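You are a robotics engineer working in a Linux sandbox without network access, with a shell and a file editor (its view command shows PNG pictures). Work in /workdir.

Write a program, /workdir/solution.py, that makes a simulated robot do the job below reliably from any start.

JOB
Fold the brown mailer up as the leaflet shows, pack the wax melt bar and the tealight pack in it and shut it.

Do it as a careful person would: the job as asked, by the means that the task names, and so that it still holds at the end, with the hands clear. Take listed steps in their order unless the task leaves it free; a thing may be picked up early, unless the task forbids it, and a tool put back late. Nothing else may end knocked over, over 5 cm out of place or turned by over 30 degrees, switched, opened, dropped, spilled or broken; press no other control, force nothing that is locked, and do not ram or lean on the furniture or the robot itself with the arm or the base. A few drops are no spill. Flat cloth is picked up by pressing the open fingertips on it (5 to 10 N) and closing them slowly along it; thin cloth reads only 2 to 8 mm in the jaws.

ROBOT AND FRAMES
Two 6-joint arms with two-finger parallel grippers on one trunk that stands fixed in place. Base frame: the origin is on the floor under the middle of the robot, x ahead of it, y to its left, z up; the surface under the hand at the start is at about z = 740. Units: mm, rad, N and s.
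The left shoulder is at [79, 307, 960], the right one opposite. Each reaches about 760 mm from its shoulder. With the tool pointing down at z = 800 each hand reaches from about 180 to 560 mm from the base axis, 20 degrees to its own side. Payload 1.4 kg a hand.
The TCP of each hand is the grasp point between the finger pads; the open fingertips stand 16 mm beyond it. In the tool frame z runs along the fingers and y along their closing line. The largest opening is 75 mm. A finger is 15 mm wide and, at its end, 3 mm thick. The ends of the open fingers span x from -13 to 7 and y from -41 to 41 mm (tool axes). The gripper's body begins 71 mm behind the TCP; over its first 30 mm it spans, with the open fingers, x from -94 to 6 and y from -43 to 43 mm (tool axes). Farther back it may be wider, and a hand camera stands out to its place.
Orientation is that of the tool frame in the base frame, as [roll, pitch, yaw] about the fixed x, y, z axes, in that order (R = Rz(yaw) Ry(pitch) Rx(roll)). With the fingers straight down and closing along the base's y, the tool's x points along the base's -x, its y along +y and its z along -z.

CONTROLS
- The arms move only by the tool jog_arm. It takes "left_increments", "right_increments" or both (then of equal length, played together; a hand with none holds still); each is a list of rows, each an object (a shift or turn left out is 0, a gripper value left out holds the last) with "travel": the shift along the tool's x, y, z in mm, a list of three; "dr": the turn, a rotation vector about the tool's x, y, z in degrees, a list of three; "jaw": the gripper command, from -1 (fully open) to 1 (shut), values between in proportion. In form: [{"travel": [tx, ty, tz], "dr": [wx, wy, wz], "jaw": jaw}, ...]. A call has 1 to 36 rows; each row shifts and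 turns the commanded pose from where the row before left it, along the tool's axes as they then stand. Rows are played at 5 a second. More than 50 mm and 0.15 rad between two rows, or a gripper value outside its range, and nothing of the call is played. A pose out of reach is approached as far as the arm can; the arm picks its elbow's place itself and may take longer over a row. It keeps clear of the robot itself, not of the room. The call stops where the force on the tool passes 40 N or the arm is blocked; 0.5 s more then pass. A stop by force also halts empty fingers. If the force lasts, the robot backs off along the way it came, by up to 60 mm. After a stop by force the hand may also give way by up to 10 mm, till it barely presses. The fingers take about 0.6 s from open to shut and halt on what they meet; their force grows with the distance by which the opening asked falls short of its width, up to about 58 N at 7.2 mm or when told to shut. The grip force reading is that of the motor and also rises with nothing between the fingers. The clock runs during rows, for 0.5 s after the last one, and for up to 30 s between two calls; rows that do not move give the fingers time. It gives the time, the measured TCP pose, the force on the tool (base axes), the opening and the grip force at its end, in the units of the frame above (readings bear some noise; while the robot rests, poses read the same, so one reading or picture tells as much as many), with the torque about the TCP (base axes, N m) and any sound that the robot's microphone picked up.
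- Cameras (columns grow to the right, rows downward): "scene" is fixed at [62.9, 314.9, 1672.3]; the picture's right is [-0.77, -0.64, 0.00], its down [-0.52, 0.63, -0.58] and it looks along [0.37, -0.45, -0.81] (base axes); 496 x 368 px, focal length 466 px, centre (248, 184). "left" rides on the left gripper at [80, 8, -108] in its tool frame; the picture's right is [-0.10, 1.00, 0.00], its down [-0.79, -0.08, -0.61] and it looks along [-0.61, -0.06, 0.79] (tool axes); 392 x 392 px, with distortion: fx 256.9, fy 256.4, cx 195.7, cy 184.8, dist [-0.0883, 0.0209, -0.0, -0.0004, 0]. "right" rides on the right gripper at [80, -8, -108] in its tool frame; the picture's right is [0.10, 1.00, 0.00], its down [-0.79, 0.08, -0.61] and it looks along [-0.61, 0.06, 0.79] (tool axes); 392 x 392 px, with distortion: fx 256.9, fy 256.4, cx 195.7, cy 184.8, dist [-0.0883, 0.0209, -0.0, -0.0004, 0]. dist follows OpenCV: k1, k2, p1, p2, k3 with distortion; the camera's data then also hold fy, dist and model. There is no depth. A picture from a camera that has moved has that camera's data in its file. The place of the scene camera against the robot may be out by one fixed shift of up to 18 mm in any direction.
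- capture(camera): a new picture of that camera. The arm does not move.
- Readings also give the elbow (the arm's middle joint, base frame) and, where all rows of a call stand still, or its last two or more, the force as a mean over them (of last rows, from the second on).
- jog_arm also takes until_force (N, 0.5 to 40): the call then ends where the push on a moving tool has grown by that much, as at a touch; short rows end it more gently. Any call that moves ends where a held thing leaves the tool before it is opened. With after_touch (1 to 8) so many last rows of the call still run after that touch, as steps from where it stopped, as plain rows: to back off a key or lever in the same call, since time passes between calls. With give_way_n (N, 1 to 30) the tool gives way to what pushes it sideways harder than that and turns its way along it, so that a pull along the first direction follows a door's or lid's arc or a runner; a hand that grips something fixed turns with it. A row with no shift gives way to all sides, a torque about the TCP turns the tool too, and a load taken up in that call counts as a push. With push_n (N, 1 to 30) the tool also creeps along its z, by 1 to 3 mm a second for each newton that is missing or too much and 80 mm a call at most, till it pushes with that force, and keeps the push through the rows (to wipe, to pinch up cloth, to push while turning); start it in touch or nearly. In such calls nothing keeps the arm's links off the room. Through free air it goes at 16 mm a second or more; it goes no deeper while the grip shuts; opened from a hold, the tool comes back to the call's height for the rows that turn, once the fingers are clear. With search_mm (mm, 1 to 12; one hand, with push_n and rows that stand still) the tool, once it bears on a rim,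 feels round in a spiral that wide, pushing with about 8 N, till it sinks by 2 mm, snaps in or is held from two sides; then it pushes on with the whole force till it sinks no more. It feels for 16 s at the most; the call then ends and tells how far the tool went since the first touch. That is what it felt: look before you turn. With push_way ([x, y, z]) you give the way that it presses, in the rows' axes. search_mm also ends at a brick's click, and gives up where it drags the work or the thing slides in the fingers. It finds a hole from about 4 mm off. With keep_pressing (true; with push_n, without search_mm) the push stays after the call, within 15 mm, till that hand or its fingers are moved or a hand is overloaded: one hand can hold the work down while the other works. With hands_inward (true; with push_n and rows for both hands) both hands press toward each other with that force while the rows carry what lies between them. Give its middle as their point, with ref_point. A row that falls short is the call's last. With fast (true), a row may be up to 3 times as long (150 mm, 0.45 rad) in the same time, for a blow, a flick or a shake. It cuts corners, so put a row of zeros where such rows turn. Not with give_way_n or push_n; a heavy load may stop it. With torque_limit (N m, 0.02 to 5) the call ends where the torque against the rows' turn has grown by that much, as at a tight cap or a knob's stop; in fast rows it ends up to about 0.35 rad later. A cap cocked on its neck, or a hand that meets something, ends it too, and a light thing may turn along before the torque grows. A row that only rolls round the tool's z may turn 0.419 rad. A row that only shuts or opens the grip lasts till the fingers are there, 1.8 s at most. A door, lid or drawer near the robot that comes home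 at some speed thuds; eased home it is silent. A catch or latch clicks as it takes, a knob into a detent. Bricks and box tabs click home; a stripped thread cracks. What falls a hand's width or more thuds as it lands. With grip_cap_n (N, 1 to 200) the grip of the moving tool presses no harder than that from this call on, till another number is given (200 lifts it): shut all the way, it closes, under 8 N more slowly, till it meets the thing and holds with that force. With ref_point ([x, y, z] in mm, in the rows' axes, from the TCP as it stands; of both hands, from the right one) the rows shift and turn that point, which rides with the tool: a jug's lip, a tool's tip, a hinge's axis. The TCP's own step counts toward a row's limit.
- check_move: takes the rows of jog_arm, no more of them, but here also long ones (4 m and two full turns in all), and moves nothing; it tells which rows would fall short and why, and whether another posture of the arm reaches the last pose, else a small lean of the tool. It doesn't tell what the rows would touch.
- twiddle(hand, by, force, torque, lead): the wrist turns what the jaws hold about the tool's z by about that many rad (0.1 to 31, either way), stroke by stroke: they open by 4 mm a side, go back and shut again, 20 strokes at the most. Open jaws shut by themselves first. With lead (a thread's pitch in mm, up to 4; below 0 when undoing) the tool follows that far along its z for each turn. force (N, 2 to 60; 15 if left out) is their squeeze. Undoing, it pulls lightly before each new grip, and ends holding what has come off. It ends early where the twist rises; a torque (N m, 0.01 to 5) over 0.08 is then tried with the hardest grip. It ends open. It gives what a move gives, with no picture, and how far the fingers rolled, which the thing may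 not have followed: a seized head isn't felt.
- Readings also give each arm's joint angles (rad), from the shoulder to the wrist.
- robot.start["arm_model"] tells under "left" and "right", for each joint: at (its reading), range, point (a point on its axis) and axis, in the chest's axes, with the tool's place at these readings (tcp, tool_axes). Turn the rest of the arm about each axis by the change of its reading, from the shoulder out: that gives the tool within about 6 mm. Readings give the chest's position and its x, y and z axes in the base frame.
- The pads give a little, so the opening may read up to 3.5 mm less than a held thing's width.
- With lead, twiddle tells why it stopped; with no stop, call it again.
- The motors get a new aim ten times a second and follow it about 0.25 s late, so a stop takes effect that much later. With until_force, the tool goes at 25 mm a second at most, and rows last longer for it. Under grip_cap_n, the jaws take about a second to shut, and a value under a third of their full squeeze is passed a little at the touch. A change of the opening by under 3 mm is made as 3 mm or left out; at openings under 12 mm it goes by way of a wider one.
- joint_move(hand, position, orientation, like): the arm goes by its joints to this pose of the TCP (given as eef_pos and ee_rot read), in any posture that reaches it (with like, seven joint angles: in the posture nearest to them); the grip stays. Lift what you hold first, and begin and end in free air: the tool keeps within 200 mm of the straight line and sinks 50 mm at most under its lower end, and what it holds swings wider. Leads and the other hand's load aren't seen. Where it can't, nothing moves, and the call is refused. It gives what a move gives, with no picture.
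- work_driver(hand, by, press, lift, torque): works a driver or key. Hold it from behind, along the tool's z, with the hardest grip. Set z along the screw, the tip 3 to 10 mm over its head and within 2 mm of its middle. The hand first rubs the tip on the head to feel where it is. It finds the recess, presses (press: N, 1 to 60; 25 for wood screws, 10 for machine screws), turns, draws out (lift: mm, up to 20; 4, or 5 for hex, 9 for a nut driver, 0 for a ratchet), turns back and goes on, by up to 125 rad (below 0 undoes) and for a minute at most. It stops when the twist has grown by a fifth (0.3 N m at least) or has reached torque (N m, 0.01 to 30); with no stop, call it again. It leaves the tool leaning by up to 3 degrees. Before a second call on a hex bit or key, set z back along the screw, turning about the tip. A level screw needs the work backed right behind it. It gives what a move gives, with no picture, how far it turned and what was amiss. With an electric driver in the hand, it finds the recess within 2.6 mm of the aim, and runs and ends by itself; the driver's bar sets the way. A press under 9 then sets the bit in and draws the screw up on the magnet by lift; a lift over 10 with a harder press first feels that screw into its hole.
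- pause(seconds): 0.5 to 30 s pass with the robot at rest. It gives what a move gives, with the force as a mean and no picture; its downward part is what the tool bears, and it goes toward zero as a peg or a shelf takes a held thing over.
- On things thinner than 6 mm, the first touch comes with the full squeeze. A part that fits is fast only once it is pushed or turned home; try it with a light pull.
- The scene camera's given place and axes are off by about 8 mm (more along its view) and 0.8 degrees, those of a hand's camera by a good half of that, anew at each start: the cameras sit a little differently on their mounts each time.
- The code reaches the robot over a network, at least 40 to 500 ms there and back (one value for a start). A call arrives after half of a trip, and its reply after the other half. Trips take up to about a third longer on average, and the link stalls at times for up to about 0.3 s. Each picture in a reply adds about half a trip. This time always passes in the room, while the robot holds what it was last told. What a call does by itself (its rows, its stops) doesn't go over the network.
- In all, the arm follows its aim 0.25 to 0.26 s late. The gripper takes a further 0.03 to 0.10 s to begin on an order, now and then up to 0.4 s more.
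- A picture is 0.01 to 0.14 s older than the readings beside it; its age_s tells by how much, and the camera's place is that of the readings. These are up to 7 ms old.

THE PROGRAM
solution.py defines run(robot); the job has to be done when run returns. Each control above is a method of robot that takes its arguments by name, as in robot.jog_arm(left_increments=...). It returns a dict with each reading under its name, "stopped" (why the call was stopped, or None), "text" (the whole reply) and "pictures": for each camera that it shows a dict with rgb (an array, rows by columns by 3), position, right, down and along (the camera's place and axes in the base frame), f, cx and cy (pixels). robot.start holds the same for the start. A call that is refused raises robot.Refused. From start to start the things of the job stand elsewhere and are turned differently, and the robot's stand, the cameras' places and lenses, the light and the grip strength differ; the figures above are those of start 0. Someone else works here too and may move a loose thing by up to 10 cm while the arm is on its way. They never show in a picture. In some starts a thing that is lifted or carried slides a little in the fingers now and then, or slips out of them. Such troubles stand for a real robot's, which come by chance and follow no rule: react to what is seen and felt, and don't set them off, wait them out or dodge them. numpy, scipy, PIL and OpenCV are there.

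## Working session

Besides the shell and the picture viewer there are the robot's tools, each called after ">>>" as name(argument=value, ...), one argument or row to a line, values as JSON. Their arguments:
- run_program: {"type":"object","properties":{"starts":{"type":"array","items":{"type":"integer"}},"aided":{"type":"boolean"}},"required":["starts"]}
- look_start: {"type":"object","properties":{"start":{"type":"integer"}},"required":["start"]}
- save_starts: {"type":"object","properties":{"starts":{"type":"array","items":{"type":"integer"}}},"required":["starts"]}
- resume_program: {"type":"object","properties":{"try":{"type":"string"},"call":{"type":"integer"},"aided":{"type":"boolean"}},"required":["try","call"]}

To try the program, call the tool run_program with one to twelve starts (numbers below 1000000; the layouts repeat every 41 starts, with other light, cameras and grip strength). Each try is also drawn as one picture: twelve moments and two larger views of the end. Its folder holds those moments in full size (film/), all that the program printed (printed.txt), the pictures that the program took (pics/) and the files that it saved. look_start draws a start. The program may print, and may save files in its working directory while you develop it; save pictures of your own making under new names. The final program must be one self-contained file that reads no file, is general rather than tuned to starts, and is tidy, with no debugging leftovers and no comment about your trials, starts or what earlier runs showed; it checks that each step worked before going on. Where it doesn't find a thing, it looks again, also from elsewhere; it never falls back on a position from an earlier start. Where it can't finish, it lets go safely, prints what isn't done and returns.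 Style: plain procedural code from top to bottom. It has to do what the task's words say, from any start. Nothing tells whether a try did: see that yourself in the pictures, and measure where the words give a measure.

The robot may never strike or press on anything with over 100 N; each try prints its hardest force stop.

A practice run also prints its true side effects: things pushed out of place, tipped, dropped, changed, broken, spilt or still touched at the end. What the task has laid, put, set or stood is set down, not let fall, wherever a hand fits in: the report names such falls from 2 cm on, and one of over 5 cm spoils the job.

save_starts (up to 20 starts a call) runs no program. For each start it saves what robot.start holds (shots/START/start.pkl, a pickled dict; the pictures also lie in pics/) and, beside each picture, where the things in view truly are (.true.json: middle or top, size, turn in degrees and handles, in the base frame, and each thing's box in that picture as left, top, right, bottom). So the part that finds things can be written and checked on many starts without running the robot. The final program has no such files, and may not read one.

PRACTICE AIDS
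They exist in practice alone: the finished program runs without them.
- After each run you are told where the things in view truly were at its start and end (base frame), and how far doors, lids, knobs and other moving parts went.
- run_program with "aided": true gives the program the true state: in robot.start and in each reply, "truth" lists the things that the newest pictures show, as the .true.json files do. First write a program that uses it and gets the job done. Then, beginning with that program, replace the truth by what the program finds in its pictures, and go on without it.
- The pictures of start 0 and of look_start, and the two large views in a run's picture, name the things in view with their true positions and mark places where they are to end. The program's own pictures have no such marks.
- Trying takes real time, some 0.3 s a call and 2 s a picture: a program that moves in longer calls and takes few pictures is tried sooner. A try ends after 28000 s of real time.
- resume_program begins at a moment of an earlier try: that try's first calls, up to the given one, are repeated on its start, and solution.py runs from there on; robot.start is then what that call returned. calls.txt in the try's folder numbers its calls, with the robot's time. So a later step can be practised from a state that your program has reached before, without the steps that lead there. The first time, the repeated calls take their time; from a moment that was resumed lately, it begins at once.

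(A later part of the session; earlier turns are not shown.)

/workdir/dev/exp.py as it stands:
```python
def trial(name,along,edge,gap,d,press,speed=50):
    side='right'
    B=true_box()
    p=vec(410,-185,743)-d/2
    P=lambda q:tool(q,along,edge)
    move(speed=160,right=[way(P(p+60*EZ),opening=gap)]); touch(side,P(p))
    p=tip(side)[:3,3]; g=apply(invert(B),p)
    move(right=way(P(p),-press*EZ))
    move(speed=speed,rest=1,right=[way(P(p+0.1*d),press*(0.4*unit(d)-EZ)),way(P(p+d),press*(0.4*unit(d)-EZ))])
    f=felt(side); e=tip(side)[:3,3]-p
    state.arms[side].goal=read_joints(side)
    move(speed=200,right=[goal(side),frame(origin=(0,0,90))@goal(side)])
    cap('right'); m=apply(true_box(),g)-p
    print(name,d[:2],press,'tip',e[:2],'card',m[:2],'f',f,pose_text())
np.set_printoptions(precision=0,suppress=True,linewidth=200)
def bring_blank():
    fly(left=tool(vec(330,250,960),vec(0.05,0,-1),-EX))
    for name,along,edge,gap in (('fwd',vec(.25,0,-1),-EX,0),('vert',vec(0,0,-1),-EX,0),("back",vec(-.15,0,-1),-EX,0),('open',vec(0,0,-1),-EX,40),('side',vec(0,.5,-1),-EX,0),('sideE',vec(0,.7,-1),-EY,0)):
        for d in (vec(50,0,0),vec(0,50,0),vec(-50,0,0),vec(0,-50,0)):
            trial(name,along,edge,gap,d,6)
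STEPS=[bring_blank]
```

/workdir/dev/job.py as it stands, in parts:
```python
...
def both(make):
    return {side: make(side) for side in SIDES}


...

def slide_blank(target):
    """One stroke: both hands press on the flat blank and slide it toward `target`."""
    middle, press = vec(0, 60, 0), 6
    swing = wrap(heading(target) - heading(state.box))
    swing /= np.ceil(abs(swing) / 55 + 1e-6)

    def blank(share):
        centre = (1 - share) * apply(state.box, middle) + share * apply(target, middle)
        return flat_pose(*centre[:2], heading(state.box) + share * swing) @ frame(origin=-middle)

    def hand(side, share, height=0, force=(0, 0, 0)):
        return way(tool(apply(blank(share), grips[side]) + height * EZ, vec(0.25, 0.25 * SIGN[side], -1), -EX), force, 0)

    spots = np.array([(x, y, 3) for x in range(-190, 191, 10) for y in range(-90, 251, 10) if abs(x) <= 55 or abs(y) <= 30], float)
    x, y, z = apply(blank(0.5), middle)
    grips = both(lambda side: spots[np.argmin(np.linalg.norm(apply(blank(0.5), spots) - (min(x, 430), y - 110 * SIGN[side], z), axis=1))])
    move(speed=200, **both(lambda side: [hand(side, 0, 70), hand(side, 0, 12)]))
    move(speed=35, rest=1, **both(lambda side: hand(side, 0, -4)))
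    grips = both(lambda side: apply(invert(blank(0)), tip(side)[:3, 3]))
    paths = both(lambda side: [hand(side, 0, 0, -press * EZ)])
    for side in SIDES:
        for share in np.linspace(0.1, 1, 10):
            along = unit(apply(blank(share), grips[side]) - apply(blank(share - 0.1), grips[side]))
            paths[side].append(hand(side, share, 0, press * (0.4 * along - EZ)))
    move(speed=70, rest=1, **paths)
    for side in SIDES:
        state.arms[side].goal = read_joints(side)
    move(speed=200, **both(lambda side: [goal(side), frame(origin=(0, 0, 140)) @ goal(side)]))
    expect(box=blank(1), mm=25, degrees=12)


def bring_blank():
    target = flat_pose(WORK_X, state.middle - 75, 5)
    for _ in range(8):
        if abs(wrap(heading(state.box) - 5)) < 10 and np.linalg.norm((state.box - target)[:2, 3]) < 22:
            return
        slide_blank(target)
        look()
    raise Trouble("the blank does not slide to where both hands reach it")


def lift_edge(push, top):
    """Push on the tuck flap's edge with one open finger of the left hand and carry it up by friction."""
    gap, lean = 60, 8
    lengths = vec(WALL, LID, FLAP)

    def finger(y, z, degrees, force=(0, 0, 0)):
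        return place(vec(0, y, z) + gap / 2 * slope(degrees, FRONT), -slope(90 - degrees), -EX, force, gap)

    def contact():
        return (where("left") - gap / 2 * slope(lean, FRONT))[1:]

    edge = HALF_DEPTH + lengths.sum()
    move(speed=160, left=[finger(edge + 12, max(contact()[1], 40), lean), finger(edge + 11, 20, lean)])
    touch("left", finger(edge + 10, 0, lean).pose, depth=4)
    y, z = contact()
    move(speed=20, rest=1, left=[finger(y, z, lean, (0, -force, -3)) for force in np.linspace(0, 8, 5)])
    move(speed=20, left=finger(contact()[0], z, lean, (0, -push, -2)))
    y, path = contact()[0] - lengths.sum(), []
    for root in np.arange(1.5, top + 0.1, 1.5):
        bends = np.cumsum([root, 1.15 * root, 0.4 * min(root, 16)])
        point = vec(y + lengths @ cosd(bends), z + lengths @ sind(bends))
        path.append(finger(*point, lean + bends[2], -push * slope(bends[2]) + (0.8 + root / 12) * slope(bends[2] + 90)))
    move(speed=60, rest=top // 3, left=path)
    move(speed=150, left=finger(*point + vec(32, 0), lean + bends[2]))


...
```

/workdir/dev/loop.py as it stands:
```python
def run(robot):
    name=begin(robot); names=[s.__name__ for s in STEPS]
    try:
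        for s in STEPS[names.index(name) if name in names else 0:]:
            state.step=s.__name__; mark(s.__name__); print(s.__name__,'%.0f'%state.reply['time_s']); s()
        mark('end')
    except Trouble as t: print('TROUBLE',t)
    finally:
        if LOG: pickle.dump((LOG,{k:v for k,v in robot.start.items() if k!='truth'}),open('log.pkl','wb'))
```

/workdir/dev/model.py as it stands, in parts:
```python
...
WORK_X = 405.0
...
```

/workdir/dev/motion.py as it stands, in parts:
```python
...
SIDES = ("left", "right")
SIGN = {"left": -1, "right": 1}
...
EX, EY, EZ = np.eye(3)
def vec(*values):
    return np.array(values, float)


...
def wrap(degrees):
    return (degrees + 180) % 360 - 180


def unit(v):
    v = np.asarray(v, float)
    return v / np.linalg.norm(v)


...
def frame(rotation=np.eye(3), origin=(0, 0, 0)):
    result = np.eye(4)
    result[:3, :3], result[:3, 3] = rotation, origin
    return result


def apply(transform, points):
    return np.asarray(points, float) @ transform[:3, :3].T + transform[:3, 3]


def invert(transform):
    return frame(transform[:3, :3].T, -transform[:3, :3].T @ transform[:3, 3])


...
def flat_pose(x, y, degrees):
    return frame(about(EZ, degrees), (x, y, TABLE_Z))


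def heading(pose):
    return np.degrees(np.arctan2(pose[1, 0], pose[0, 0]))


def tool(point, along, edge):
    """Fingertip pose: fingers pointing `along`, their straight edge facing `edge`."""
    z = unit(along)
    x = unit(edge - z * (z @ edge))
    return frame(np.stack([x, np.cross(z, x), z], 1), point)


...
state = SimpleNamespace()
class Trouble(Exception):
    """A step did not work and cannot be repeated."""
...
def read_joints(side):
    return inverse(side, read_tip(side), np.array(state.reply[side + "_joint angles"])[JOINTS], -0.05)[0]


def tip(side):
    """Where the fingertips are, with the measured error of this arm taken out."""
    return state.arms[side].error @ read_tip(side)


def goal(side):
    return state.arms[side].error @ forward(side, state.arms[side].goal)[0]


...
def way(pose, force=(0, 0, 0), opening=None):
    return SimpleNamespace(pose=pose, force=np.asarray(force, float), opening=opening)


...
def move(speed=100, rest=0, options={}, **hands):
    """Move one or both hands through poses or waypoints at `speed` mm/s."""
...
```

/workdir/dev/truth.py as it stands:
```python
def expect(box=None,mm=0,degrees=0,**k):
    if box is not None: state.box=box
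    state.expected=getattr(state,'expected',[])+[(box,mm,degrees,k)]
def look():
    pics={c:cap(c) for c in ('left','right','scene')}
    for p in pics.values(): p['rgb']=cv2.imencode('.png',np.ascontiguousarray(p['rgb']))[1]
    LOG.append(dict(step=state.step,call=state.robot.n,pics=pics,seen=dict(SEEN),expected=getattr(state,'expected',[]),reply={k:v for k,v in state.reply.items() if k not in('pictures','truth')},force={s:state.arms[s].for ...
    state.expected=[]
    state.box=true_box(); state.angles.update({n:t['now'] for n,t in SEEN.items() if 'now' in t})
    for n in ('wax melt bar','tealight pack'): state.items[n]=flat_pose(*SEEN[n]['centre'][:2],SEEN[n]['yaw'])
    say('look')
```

>>> resume_program(
  try="080_start1",
  call=4,
  aided=true,
)

```text
start 1: the program ran to its end; ended at 246 s after 169 calls; force stops 0; side effects: none; picture: runs/083_start1/film.png
truly, at the start (base frame, mm): brown mailer middle [310.0, -194.0, 741.0], turned -85.0 degrees; wax melt bar middle [412.0, 173.0, 749.0], turned -110.0 degrees; brown mailer inside top [314.0, -194.0, 743.0], turned -85.0 degrees; tealight pack middle [425.0, -410.0, 749.0], turned -106.0 degrees; brown mailer right wall top middle [323.0, -348.0, 741.0], turned to -0.0 degrees (shut 90.0, open 0.0); brown mailer right outer wall middle [320.0, -314.0, 741.0], turned to -0.0 degrees (shut 90.0, open 0.0); brown mailer right inner wall middle [325.0, -382.0, 741.0], turned to -0.0 degrees (shut 90.0, open 0.0); brown mailer right back ear middle [400.0, -295.0, 741.0], turned to 0.0 degrees (shut 90.0, open 0.0); brown mailer right front ear middle [238.0, -308.0, 741.0], turned to -0.0 degrees (shut 90.0, open 0.0); brown mailer right lid wing middle [482.0, -281.0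, 741.0], turned to 0.0 degrees (shut 90.0, open 0.0); brown mailer back wall middle [393.0, -188.0, 741.0], turned to -0.0 degrees (shut 90.0, open 0.0); brown mailer front wall middle [228.0, -201.0, 741.0], turned to 0.0 degrees (shut 90.0, open 0.0); lavender pane middle [553.0, 370.0, 807.0], turned -90.0 degrees; brown mailer lid middle [474.0, -181.0, 741.0], turned to -0.0 degrees (shut 90.0, open 0.0); heather pane middle [553.0, 495.0, 807.0], turned -90.0 degrees; brown mailer left back ear middle [383.0, -80.0, 741.0], turned to 0.0 degrees (shut 90.0, open 0.0)
truly, at the end (base frame, mm): brown mailer middle [338.0, -161.0, 742.0], turned -118.0 degrees; wax melt bar middle [412.0, 173.0, 749.0], turned -110.0 degrees; brown mailer inside top [342.0, -162.0, 743.0], turned -118.0 degrees; tealight pack middle [423.0, -421.0, 749.0], turned -109.0 degrees; brown mailer back wall middle [412.0, -200.0, 742.0], turned to -0.0 degrees (shut 90.0, open 0.0); brown mailer lid middle [484.0, -238.0, 742.0], turned to 0.0 degrees (shut 90.0, open 0.0); brown mailer right back ear middle [360.0, -294.0, 742.0], turned to 0.1 degrees (shut 90.0, open 0.0); brown mailer right lid wing middle [437.0, -326.0, 742.0], turned to 0.2 degrees (shut 90.0, open 0.0); brown mailer left back ear middle [461.0, -104.0, 742.0], turned to 0.1 degrees (shut 90.0, open 0.0); brown mailer right outer wall middle [282.0, -267.0, 742.0], turned to 0.0 degrees (shut 90.0, open 0.0); brown mailer left lid wing middle [530.0, -149.0, 742.0], turned to 0.1 degrees (shut 90.0, open 0.0); brown mailer tuck flap middle [552.0, -274.0, 742.0], turned to 0.0 degrees (shut 90.0, open 0.0); brown mailer right wall top middle [266.0, -297.0, 742.0], turned to -0.0 degrees (shut 90.0, open 0.0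); brown mailer left outer wall middle [394.0, -55.0, 742.0], turned to 0.0 degrees (shut 90.0, open 0.0); brown mailer front wall middle [265.0, -122.0, 742.0], turned to -0.0 degrees (shut 90.0, open 0.0); brown mailer right front ear middle [216.0, -217.0, 742.0], turned to 0.0 degrees (shut 90.0, open 0.0)
truly, parts that move: brown mailer right wall top turns from 90 (shut) to 0 (open) degrees: -0 at the start, -0 to -0 on the way, -0 at the end; brown mailer right outer wall turns from 90 (shut) to 0 (open) degrees: -0 at the start, -0 to -0 on the way, 0 at the end; brown mailer right inner wall turns from 90 (shut) to 0 (open) degrees: -0 at the start, -0 to -0 on the way, 0 at the end; brown mailer right back ear turns from 90 (shut) to 0 (open) degrees: 0 at the start, 0 to 0.1 on the way, 0.1 at the end; brown mailer right front ear turns from 90 (shut) to 0 (open) degrees: -0 at the start, -0 to -0 on the way, 0 at the end; brown mailer right lid wing turns from 90 (shut) to 0 (open) degrees: 0 at the start, 0 to 0.2 on the way, 0.2 at the end; brown mailer back wall turns from 90 (shut) to 0 (open) degrees: -0 at the start, -0 to -0 on the way, -0 at the end; brown mailer front wall turns from 90 (shut) to 0 (open) degrees: 0 at the start, 0 to 0 on the way, -0 at the end
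bring_blank 2
fwd [50.  0.] 6 tip [35. -0.] card [29.  0.] f [ 4. -0. -8.] [339 -194 y-85]
fwd [ 0. 50.] 6 tip [-3. 47.] card [-1. 30.] f [ 0.  3. -8.] [338 -164 y-85]
fwd [-50.   0.] 6 tip [-46.   1.] card [-33.  -1.] f [-3.  0. -5.] [306 -162 y-87]
fwd [  0. -50.] 6 tip [ -0. -45.] card [  0. -34.] f [ 0. -3. -5.] [306 -192 y-89]
vert [50.  0.] 6 tip [52. -2.] card [39.  2.] f [ 2. -1. -6.] [345 -189 y-90]
vert [ 0. 50.] 6 tip [ 0. 46.] card [ 0. 30.] f [-1.  3. -7.] [345 -160 y-89]
vert [-50.   0.] 6 tip [-43.   0.] card [-31.  -2.] f [-3.  0. -7.] [316 -156 y-93]
vert [  0. -50.] 6 tip [  2. -50.] card [ -0. -32.] f [ 0. -3. -5.] [316 -185 y-95]
back [50.  0.] 6 tip [54. -1.] card [40.  2.] f [ 2. -1. -6.] [356 -183 y-95]
back [ 0. 50.] 6 tip [ 2. 53.] card [ 1. 33.] f [-1.  3. -7.] [357 -151 y-94]
back [-50.   0.] 6 tip [-48.   2.] card [-38.  -2.] f [-2.  1. -7.] [322 -146 y-99]
back [  0. -50.] 6 tip [  2. -47.] card [ -1. -33.] f [ 1. -4. -5.] [321 -176 y-101]
open [50.  0.] 6 tip [48. -0.] card [32.  2.] f [ 2. -1. -5.] [353 -175 y-100]
open [ 0. 50.] 6 tip [-0. 53.] card [ 0. 23.] f [-1.  3. -6.] [353 -152 y-100]
open [-50.   0.] 6 tip [-44.   0.] card [-29.  -1.] f [-3.  1. -7.] [326 -149 y-103]
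open [  0. -50.] 6 tip [  2. -50.] card [  1. -34.] f [ 1. -3. -6.] [327 -181 y-104]
side [50.  0.] 6 tip [49. -3.] card [43. -1.] f [ 2. -0. -6.] [370 -180 y-106]
side [ 0. 50.] 6 tip [ 2. 48.] card [ 1. 37.] f [ 0.  4. -9.] [371 -143 y-106]
side [-50.   0.] 6 tip [-46.  -2.] card [-39.  -1.] f [-3.  2. -9.] [336 -139 y-111]
side [  0. -50.] 6 tip [ -0. -50.] card [  1. -32.] f [-0. -3. -4.] [337 -170 y-112]
sideE [50.  0.] 6 tip [35. -2.] card [28.  3.] f [ 4.  0. -7.] [365 -167 y-112]
sideE [ 0. 50.] 6 tip [ 3. 43.] card [ 3. 31.] f [  1.   5. -11.] [369 -135 y-113]
sideE [-50.   0.] 6 tip [-44.  -1.] card [-34.   0.] f [-3.  0. -7.] [339 -130 y-117]
sideE [  0. -50.] 6 tip [ -2. -48.] card [ -2. -32.] f [-0. -3. -5.] [338 -161 y-118]
```

```bash
cd /workdir/dev; python3 - <<'E'
s=open('exp.py').read()
s=s[:s.index("    for name,along")]+'''    for press,speed in ((6,50),(6,200),(12,100),(3,100)):
        for d in (vec(0,130,0),vec(0,-130,0),vec(110,0,0),vec(-90,0,0)):
            trial('v%d'%speed,vec(0.1,.4,-1),-EX,0,d,press,speed)
STEPS=[bring_blank]
'''
s=s.replace("p=vec(410,-185,743)-d/2","p=apply(B,vec(0,80,3))")
open('exp.py','w').write(s)
E
./b.sh -r 080_start1 bring_blank motion.py model.py dbg.py truth.py job.py exp.py loop.py
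```

```text
resume 080_start1 call 4
```

>>> resume_program(
  try="080_start1",
  call=4,
  aided=true,
)

```text
start 1: the program ran to its end; ended at 171 s after 113 calls; force stops 0; side effects: none; picture: runs/084_start1/film.png
truly, at the start (base frame, mm): brown mailer middle [310.0, -194.0, 741.0], turned -85.0 degrees; wax melt bar middle [412.0, 173.0, 749.0], turned -110.0 degrees; brown mailer inside top [314.0, -194.0, 743.0], turned -85.0 degrees; tealight pack middle [425.0, -410.0, 749.0], turned -106.0 degrees; brown mailer right wall top middle [323.0, -348.0, 741.0], turned to -0.0 degrees (shut 90.0, open 0.0); brown mailer right outer wall middle [320.0, -314.0, 741.0], turned to -0.0 degrees (shut 90.0, open 0.0); brown mailer right inner wall middle [325.0, -382.0, 741.0], turned to -0.0 degrees (shut 90.0, open 0.0); brown mailer right back ear middle [400.0, -295.0, 741.0], turned to 0.0 degrees (shut 90.0, open 0.0); brown mailer right front ear middle [238.0, -308.0, 741.0], turned to -0.0 degrees (shut 90.0, open 0.0); brown mailer right lid wing middle [482.0, -281.0, 741.0], turned to 0.0 degrees (shut 90.0, open 0.0); brown mailer back wall middle [393.0, -188.0, 741.0], turned to -0.0 degrees (shut 90.0, open 0.0); brown mailer front wall middle [228.0, -201.0, 741.0], turned to 0.0 degrees (shut 90.0, open 0.0); lavender pane middle [553.0, 370.0, 807.0], turned -90.0 degrees; brown mailer lid middle [474.0, -181.0, 741.0], turned to -0.0 degrees (shut 90.0, open 0.0); heather pane middle [553.0, 495.0, 807.0], turned -90.0 degrees; brown mailer left back ear middle [383.0, -80.0, 741.0], turned to 0.0 degrees (shut 90.0, open 0.0)
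truly, at the end (base frame, mm): brown mailer middle [345.0, -133.0, 741.0], turned -110.0 degrees; wax melt bar middle [415.0, 200.0, 749.0], turned -109.0 degrees; brown mailer inside top [348.0, -135.0, 743.0], turned -110.0 degrees; brown mailer back wall middle [423.0, -161.0, 742.0], turned to 0.0 degrees (shut 90.0, open 0.0); brown mailer right back ear middle [385.0, -262.0, 742.0], turned to 0.1 degrees (shut 90.0, open 0.0); brown mailer right outer wall middle [304.0, -246.0, 742.0], turned to 0.0 degrees (shut 90.0, open 0.0); brown mailer lid middle [499.0, -189.0, 742.0], turned to -0.0 degrees (shut 90.0, open 0.0); brown mailer left back ear middle [458.0, -59.0, 742.0], turned to 0.3 degrees (shut 90.0, open 0.0); brown mailer front wall middle [267.0, -105.0, 742.0], turned to 0.0 degrees (shut 90.0, open 0.0); brown mailer right lid wing middle [466.0, -283.0, 742.0], turned to 0.1 degrees (shut 90.0, open 0.0); brown mailer right wall top middle [293.0, -279.0, 742.0], turned to -0.0 degrees (shut 90.0, open 0.0); brown mailer left outer wall middle [385.0, -20.0, 742.0], turned to 0.1 degrees (shut 90.0, open 0.0); brown mailer left lid wing middle [533.0, -94.0, 742.0], turned to 0.2 degrees (shut 90.0, open 0.0); brown mailer right inner wall middle [281.0, -311.0, 742.0], turned to 0.0 degrees (shut 90.0, open 0.0); brown mailer left wall top middle [397.0, 13.0, 742.0], turned to -0.0 degrees (shut 90.0, open 0.0); brown mailer left front ear middle [304.0, -5.0, 742.0], turned to 0.0 degrees (shut 90.0, open 0.0)
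truly, parts that move: brown mailer right wall top turns from 90 (shut) to 0 (open) degrees: -0 at the start, -0 to 0.2 on the way, -0 at the end; brown mailer right outer wall turns from 90 (shut) to 0 (open) degrees: -0 at the start, -0 to -0 on the way, 0 at the end; brown mailer right inner wall turns from 90 (shut) to 0 (open) degrees: -0 at the start, -0 to -0 on the way, 0 at the end; brown mailer right back ear turns from 90 (shut) to 0 (open) degrees: 0 at the start, 0 to 0.1 on the way, 0.1 at the end; brown mailer right front ear turns from 90 (shut) to 0 (open) degrees: -0 at the start, -0 to -0 on the way, -0 at the end; brown mailer right lid wing turns from 90 (shut) to 0 (open) degrees: 0 at the start, 0 to 0.1 on the way, 0.1 at the end; brown mailer back wall turns from 90 (shut) to 0 (open) degrees: -0 at the start, -0 to -0 on the way, 0 at the end; brown mailer front wall turns from 90 (shut) to 0 (open) degrees: 0 at the start, 0 to 0 on the way, 0 at the end
bring_blank 2
v50 [  0. 130.] 6 tip [  1. 127.] card [ 3. 99.] f [ -0.   4. -10.] [313 -99 y-82]
v50 [   0. -130.] 6 tip [  -8. -131.] card [ -7. -90.] f [ 0. -3. -3.] [305 -184 y-86]
v50 [110.   0.] 6 tip [109.   0.] card [84.  6.] f [ 2. -0. -5.] [389 -166 y-95]
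v50 [-90.   0.] 6 tip [-90.  -3.] card [-70.   0.] f [-2.  2. -9.] [320 -160 y-99]
v200 [  0. 130.] 6 tip [  0. 127.] card [-1. 98.] f [ -0.   4. -11.] [320 -55 y-104]
v200 [   0. -130.] 6 tip [  -6. -132.] card [  -7. -114.] f [-0. -3. -3.] [312 -174 y-100]
v200 [110.   0.] 6 tip [121.  -1.] card [115.   3.] f [ 0. -1. -4.] [428 -166 y-104]
v200 [-90.   0.] 6 tip [-101.   -1.] card [-97.   1.] f [-1.  1. -8.] [332 -161 y-107]
v100 [  0. 130.] 12 tip [  2. 124.] card [  2. 107.] f [ -0.   7. -17.] [333 -59 y-103]
v100 [   0. -130.] 12 tip [  -9. -132.] card [  -8. -105.] f [-1. -5. -9.] [327 -157 y-108]
v100 [110.   0.] 12 tip [106.   0.] card [93.  6.] f [  4.  -1. -11.] [419 -155 y-105]
v100 [-90.   0.] 12 tip [-96.  -2.] card [-88.   2.] f [ -4.   0. -12.] [331 -152 y-106]
v100 [  0. 130.] 3 tip [  0. 129.] card [ 1. 72.] f [-1.  2. -6.] [331 -85 y-102]
v100 [   0. -130.] 3 tip [  -3. -134.] card [ -4. -65.] f [-0. -1. -2.] [329 -143 y-107]
v100 [110.   0.] 3 tip [113.   1.] card [67.  5.] f [-0. -1. -2.] [395 -141 y-105]
v100 [-90.   0.] 3 tip [-84.  -1.] card [-52.   1.] f [-2.  2. -7.] [345 -133 y-110]
```

```bash
cd /workdir/dev; python3 - <<'E'
s=open('job.py').read()
a=s.index("def slide_blank"); b=s.index("def lift_edge")
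s=s[:a]+'''def slide_blank(target):
    """One stroke: both hands press on the flat blank and slide it toward `target`; they go farther, as they slip."""
    middle, press = vec(0, 60, 0), 12
    swing = np.clip(1.35 * wrap(heading(target) - heading(state.box)), -50, 50)
    shift = 1.15 * (apply(target, middle) - apply(state.box, middle))

    def blank(share):
        centre = apply(state.box, middle) + share * shift
        return flat_pose(*centre[:2], heading(state.box) + share * swing) @ frame(origin=-middle)

    def choose_spot(side):
        spots = np.array([(x, y, 3) for x in range(-195, 196, 10) for y in range(-85, 251, 10) if abs(x) <= 55 or abs(y) <= 25], float)
        tracks = np.array([apply(blank(share), spots) for share in (0, 0.5, 1)])
        reach = np.linalg.norm((tracks - state.arms[side].points[0])[..., :2], axis=2)
        awkward = np.maximum(345 - tracks[..., 0], reach - 500).clip(0).max(0)
        outward = -SIGN[side] * (tracks - apply(blank(0.5), middle))[..., 1].mean(0)
        return spots[np.argmax(np.minimum(outward, 170) - 5 * awkward)]

    def hand(side, share, height=0, force=(0, 0, 0)):
        return way(tool(apply(blank(share), grips[side]) + height * EZ, vec(0.15, 0.35 * SIGN[side], -1), -EX), force, 0)

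    grips = both(choose_spot)
    move(speed=200, **both(lambda side: [hand(side, 0, 70), hand(side, 0, 12)]))
    move(speed=35, rest=1, **both(lambda side: hand(side, 0, -4)))
    grips = both(lambda side: apply(invert(blank(0)), tip(side)[:3, 3]))
    paths = both(lambda side: [hand(side, 0, 0, -press * EZ)] * 2)
    for side in SIDES:
        for share in np.linspace(0.25, 1, 4):
            along = unit(apply(blank(share), grips[side]) - apply(blank(share - 0.25), grips[side]))
            paths[side].append(hand(side, share, 0, press * (0.45 * along - EZ)))
    move(speed=150, rest=1, **paths)
    print('   stroke', shift[:2], round(swing), *[grips[s][:2] for s in SIDES], *[(goal(s)-tip(s))[:2,3] for s in SIDES])
    for side in SIDES:
        state.arms[side].goal = read_joints(side)
    move(speed=200, **both(lambda side: [goal(side), goal(side), frame(origin=(0, 0, 140)) @ goal(side)]))
    expect(box=blank(0.75), mm=25, degrees=12)


def bring_blank():
    target = flat_pose(WORK_X, state.middle - 75, 3)
    for _ in range(10):
        if abs(wrap(heading(state.box) - 3)) < 7 and np.linalg.norm((state.box - target)[:2, 3]) < 18:
            return
        slide_blank(target)
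        look()
    raise Trouble("the blank does not slide to where both hands reach it")


'''+s[b:]
open('job.py','w').write(s)
E
echo "STEPS=STEPS[:2]" > exp.py
sed -i "s/except Trouble as t: print('TROUBLE',t)/except Trouble as t: print('TROUBLE',t); mark('trouble')/" loop.py
./b.sh motion.py model.py dbg.py truth.py job.py exp.py loop.py
```

```text
(no output)
```

>>> run_program(
  starts=[35,27],
  aided=true,
)

```text
start 35: the program ran to its end; ended at 38 s after 25 calls; force stops 0; side effects: none; picture: runs/085_start35/film.png
truly, at the start (base frame, mm): brown mailer middle [486.0, 11.0, 741.0], turned -92.0 degrees; wax melt bar middle [470.0, 294.0, 749.0], turned -107.0 degrees; brown mailer inside top [490.0, 10.0, 743.0], turned -92.0 degrees; tealight pack middle [482.0, -339.0, 749.0], turned -95.0 degrees; brown mailer left front ear middle [407.0, 120.0, 741.0], turned to -0.0 degrees (shut 90.0, open 0.0); brown mailer front wall middle [403.0, 13.0, 741.0], turned to 0.0 degrees (shut 90.0, open 0.0); brown mailer left outer wall middle [489.0, 130.0, 741.0], turned to -0.0 degrees (shut 90.0, open 0.0); brown mailer left wall top middle [490.0, 165.0, 741.0], turned to -0.0 degrees (shut 90.0, open 0.0); brown mailer left inner wall middle [491.0, 199.0, 741.0], turned to -0.0 degrees (shut 90.0, open 0.0); brown mailer right front ear middle [401.0, -95.0, 741.0], turned to -0.0 degrees (shut 90.0, open 0.0); brown mailer left back ear middle [570.0, 116.0, 741.0], turned to 0.0 degrees (shut 90.0, open 0.0); brown mailer back wall middle [569.0, 8.0, 741.0], turned to -0.0 degrees (shut 90.0, open 0.0); brown mailer right outer wall middle [482.0, -109.0, 741.0], turned to -0.0 degrees (shut 90.0, open 0.0);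 brown mailer right wall top middle [481.0, -144.0, 741.0], turned to -0.0 degrees (shut 90.0, open 0.0); brown mailer right back ear middle [564.0, -99.0, 741.0], turned to 0.0 degrees (shut 90.0, open 0.0); brown mailer right inner wall middle [480.0, -178.0, 741.0], turned to -0.0 degrees (shut 90.0, open 0.0)
truly, at the end (base frame, mm): brown mailer middle [406.0, -91.0, 742.0], turned 5.0 degrees; wax melt bar middle [470.0, 294.0, 749.0], turned -107.0 degrees; brown mailer inside top [405.0, -87.0, 743.0], turned 5.0 degrees; tealight pack middle [482.0, -339.0, 749.0], turned -95.0 degrees; brown mailer tuck flap middle [384.0, 151.0, 742.0], turned to 0.0 degrees (shut 90.0, open 0.0); brown mailer right front ear middle [520.0, -162.0, 742.0], turned to 0.0 degrees (shut 90.0, open 0.0); brown mailer front wall middle [413.0, -173.0, 742.0], turned to -0.0 degrees (shut 90.0, open 0.0); brown mailer lid middle [391.0, 73.0, 742.0], turned to -0.0 degrees (shut 90.0, open 0.0); brown mailer left lid wing middle [291.0, 64.0, 742.0], turned to 0.0 degrees (shut 90.0, open 0.0); brown mailer right outer wall middle [525.0, -80.0, 742.0], turned to 0.0 degrees (shut 90.0, open 0.0); brown mailer right wall top middle [560.0, -77.0, 742.0], turned to -0.1 degrees (shut 90.0, open 0.0); brown mailer right lid wing middle [491.0, 82.0, 742.0], turned to 0.0 degrees (shut 90.0, open 0.0); brown mailer right inner wall middle [594.0, -74.0, 742.0], turned to 0.1 degrees (shut 90.0, open 0.0); brown mailer back wall middle [398.0, -8.0, 742.0], turned to 0.0 degrees (shut 90.0, open 0.0); brown mailer left front ear middle [306.0, -181.0, 742.0], turned to 0.1 degrees (shut 90.0, open 0.0); brown mailer left back ear middle [291.0, -19.0, 742.0], turned to 0.1 degrees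 (shut 90.0, open 0.0)
truly, parts that move: brown mailer left front ear turns from 90 (shut) to 0 (open) degrees: -0 at the start, -0 to 0.1 on the way, 0.1 at the end; brown mailer front wall turns from 90 (shut) to 0 (open) degrees: 0 at the start, 0 to 0.1 on the way, -0 at the end; brown mailer left outer wall turns from 90 (shut) to 0 (open) degrees: -0 at the start, -0 to -0 on the way, 0 at the end; brown mailer left wall top turns from 90 (shut) to 0 (open) degrees: -0 at the start, -0 to -0 on the way, -0 at the end; brown mailer left inner wall turns from 90 (shut) to 0 (open) degrees: -0 at the start, -0 to -0 on the way, 0 at the end; brown mailer right front ear turns from 90 (shut) to 0 (open) degrees: -0 at the start, -0 to -0 on the way, 0 at the end; brown mailer left back ear turns from 90 (shut) to 0 (open) degrees: 0 at the start, 0 to 0.1 on the way, 0.1 at the end; brown mailer back wall turns from 90 (shut) to 0 (open) degrees: -0 at the start, -0 to -0 on the way, 0 at the end
survey 0
  look [486 11 y-92] 
bring_blank 3
   stroke [-165.7  -53.5] 50 [-23.9  16.9] [166.6 -25. ] [ -3.1 -10.2] [ 9.7 12.6]
  look [372 -59 y-60] 
   stroke [-25.4  -9.9] 50 [-54.4 199. ] [153.5 -24.1] [ 6.4 -7.1] [-9.7  2.6]
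  look [390 -85 y-18] 
   stroke [ -7.7 -11.1] 28 [-14.2 235.1] [ 53.6 -84.5] [ 5.1 -7. ] [0.9 0.1]
  look [406 -91 y5]

start 27: the program ran to its end; ended at 56 s after 39 calls; force stops 1, the hardest at 40 N; side effects: none; picture: runs/085_start27/film.png
truly, at the start (base frame, mm): brown mailer middle [507.0, 88.0, 741.0], turned 149.0 degrees; wax melt bar middle [525.0, 331.0, 749.0], turned -79.0 degrees; brown mailer inside top [505.0, 85.0, 743.0], turned 149.0 degrees; tealight pack middle [480.0, -256.0, 749.0], turned -101.0 degrees; brown mailer tuck flap middle [381.0, -119.0, 741.0], turned to -0.0 degrees (shut 90.0, open 0.0); brown mailer right inner wall middle [346.0, 187.0, 741.0], turned to -0.0 degrees (shut 90.0, open 0.0); brown mailer right wall top middle [375.0, 169.0, 741.0], turned to -0.0 degrees (shut 90.0, open 0.0); brown mailer right front ear middle [458.0, 214.0, 741.0], turned to -0.0 degrees (shut 90.0, open 0.0); brown mailer left lid wing middle [507.0, -104.0, 741.0], turned to 0.0 degrees (shut 90.0, open 0.0); lavender pane middle [653.0, 520.0, 807.0], turned -90.0 degrees
truly, at the end (base frame, mm): brown mailer middle [406.0, -41.0, 742.0], turned 4.0 degrees; wax melt bar middle [525.0, 331.0, 749.0], turned -79.0 degrees; brown mailer inside top [405.0, -37.0, 743.0], turned 4.0 degrees; tealight pack middle [469.0, -288.0, 749.0], turned -90.0 degrees; brown mailer left front ear middle [305.0, -130.0, 742.0], turned to 0.0 degrees (shut 90.0, open 0.0); brown mailer tuck flap middle [387.0, 200.0, 741.0], turned to -0.0 degrees (shut 90.0, open 0.0); brown mailer front wall middle [412.0, -123.0, 742.0], turned to -0.0 degrees (shut 90.0, open 0.0); brown mailer left outer wall middle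 [286.0, -50.0, 742.0], turned to 0.0 degrees (shut 90.0, open 0.0); brown mailer lid middle [393.0, 123.0, 741.0], turned to 0.0 degrees (shut 90.0, open 0.0); brown mailer left wall top middle [251.0, -53.0, 742.0], turned to 0.1 degrees (shut 90.0, open 0.0); brown mailer left lid wing middle [294.0, 115.0, 742.0], turned to 0.1 degrees (shut 90.0, open 0.0); brown mailer left inner wall middle [217.0, -55.0, 742.0], turned to 0.1 degrees (shut 90.0, open 0.0); brown mailer right lid wing middle [493.0, 130.0, 742.0], turned to 0.1 degrees (shut 90.0, open 0.0); brown mailer right front ear middle [519.0, -114.0, 742.0], turned to 0.1 degrees (shut 90.0, open 0.0); brown mailer left back ear middle [292.0, 32.0, 742.0], turned to 0.1 degrees (shut 90.0, open 0.0); brown mailer back wall middle [399.0, 42.0, 742.0], turned to -0.0 degrees (shut 90.0, open 0.0)
truly, parts that move: brown mailer tuck flap turns from 90 (shut) to 0 (open) degrees: -0 at the start, -0 to -0 on the way, -0 at the end; brown mailer right inner wall turns from 90 (shut) to 0 (open) degrees: -0 at the start, -0 to 0.1 on the way, 0 at the end; brown mailer right wall top turns from 90 (shut) to 0 (open) degrees: -0 at the start, -0.1 to -0 on the way, -0 at the end; brown mailer right front ear turns from 90 (shut) to 0 (open) degrees: -0 at the start, -0 to 0.1 on the way, 0.1 at the end; brown mailer left lid wing turns from 90 (shut) to 0 (open) degrees: 0 at the start, 0 to 0.1 on the way, 0.1 at the end; brown mailer right outer wall turns from 90 (shut) to 0 (open) degrees: -0 at the start, -0 to -0 on the way, 0 at the end; brown mailer right back ear turns from 90 (shut) to 0 (open) degrees: 0 at the start, 0 to 0.3 on the way, 0.3 at the end; brown mailer lid turns from 90 (shut) to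 0 (open) degrees: -0 at the start, -0 to -0 on the way, 0 at the end
survey 0
  look [507 88 y149] 
bring_blank 3
   stroke [-85.4 -16.3] -50 [166.4 -23.3] [-44.4 112. ] [ 1.9 -0.4] [5.2 8.4]
  look [470 31 y112] 
STOP stopped in row 10 (right hand): the force on the tool passed its limit at 40 N (the readings are from after the stop); the commanded pose is now the measured one
   stroke [-14.4  16. ] -50 [186.3   5.8] [-196.6   13.8] [-0.  0.] [ 0. -0.]
  look [484 1 y86] 
   stroke [-25.6  19.8] -50 [ 57.6 149.4] [-125.8  -22.3] [15.3 -5.5] [-8.9 10. ]
  look [449 -14 y54] 
   stroke [1.6 1.3] -50 [ 51.2 179.8] [-56.4 -86.3] [ 9.4 -1.3] [11.7 16.6]
  look [411 -52 y15] 
   stroke [ 7.3 18.9] -16 [-16.5 245.7] [-56.1 -86.9] [ 8.9 -5.7] [-3.4  6.4]
  look [406 -41 y4]
```

```bash
cd /workdir/dev; ./b.sh motion.py model.py dbg.py truth.py job.py loop.py
```

```text
(no output)
```

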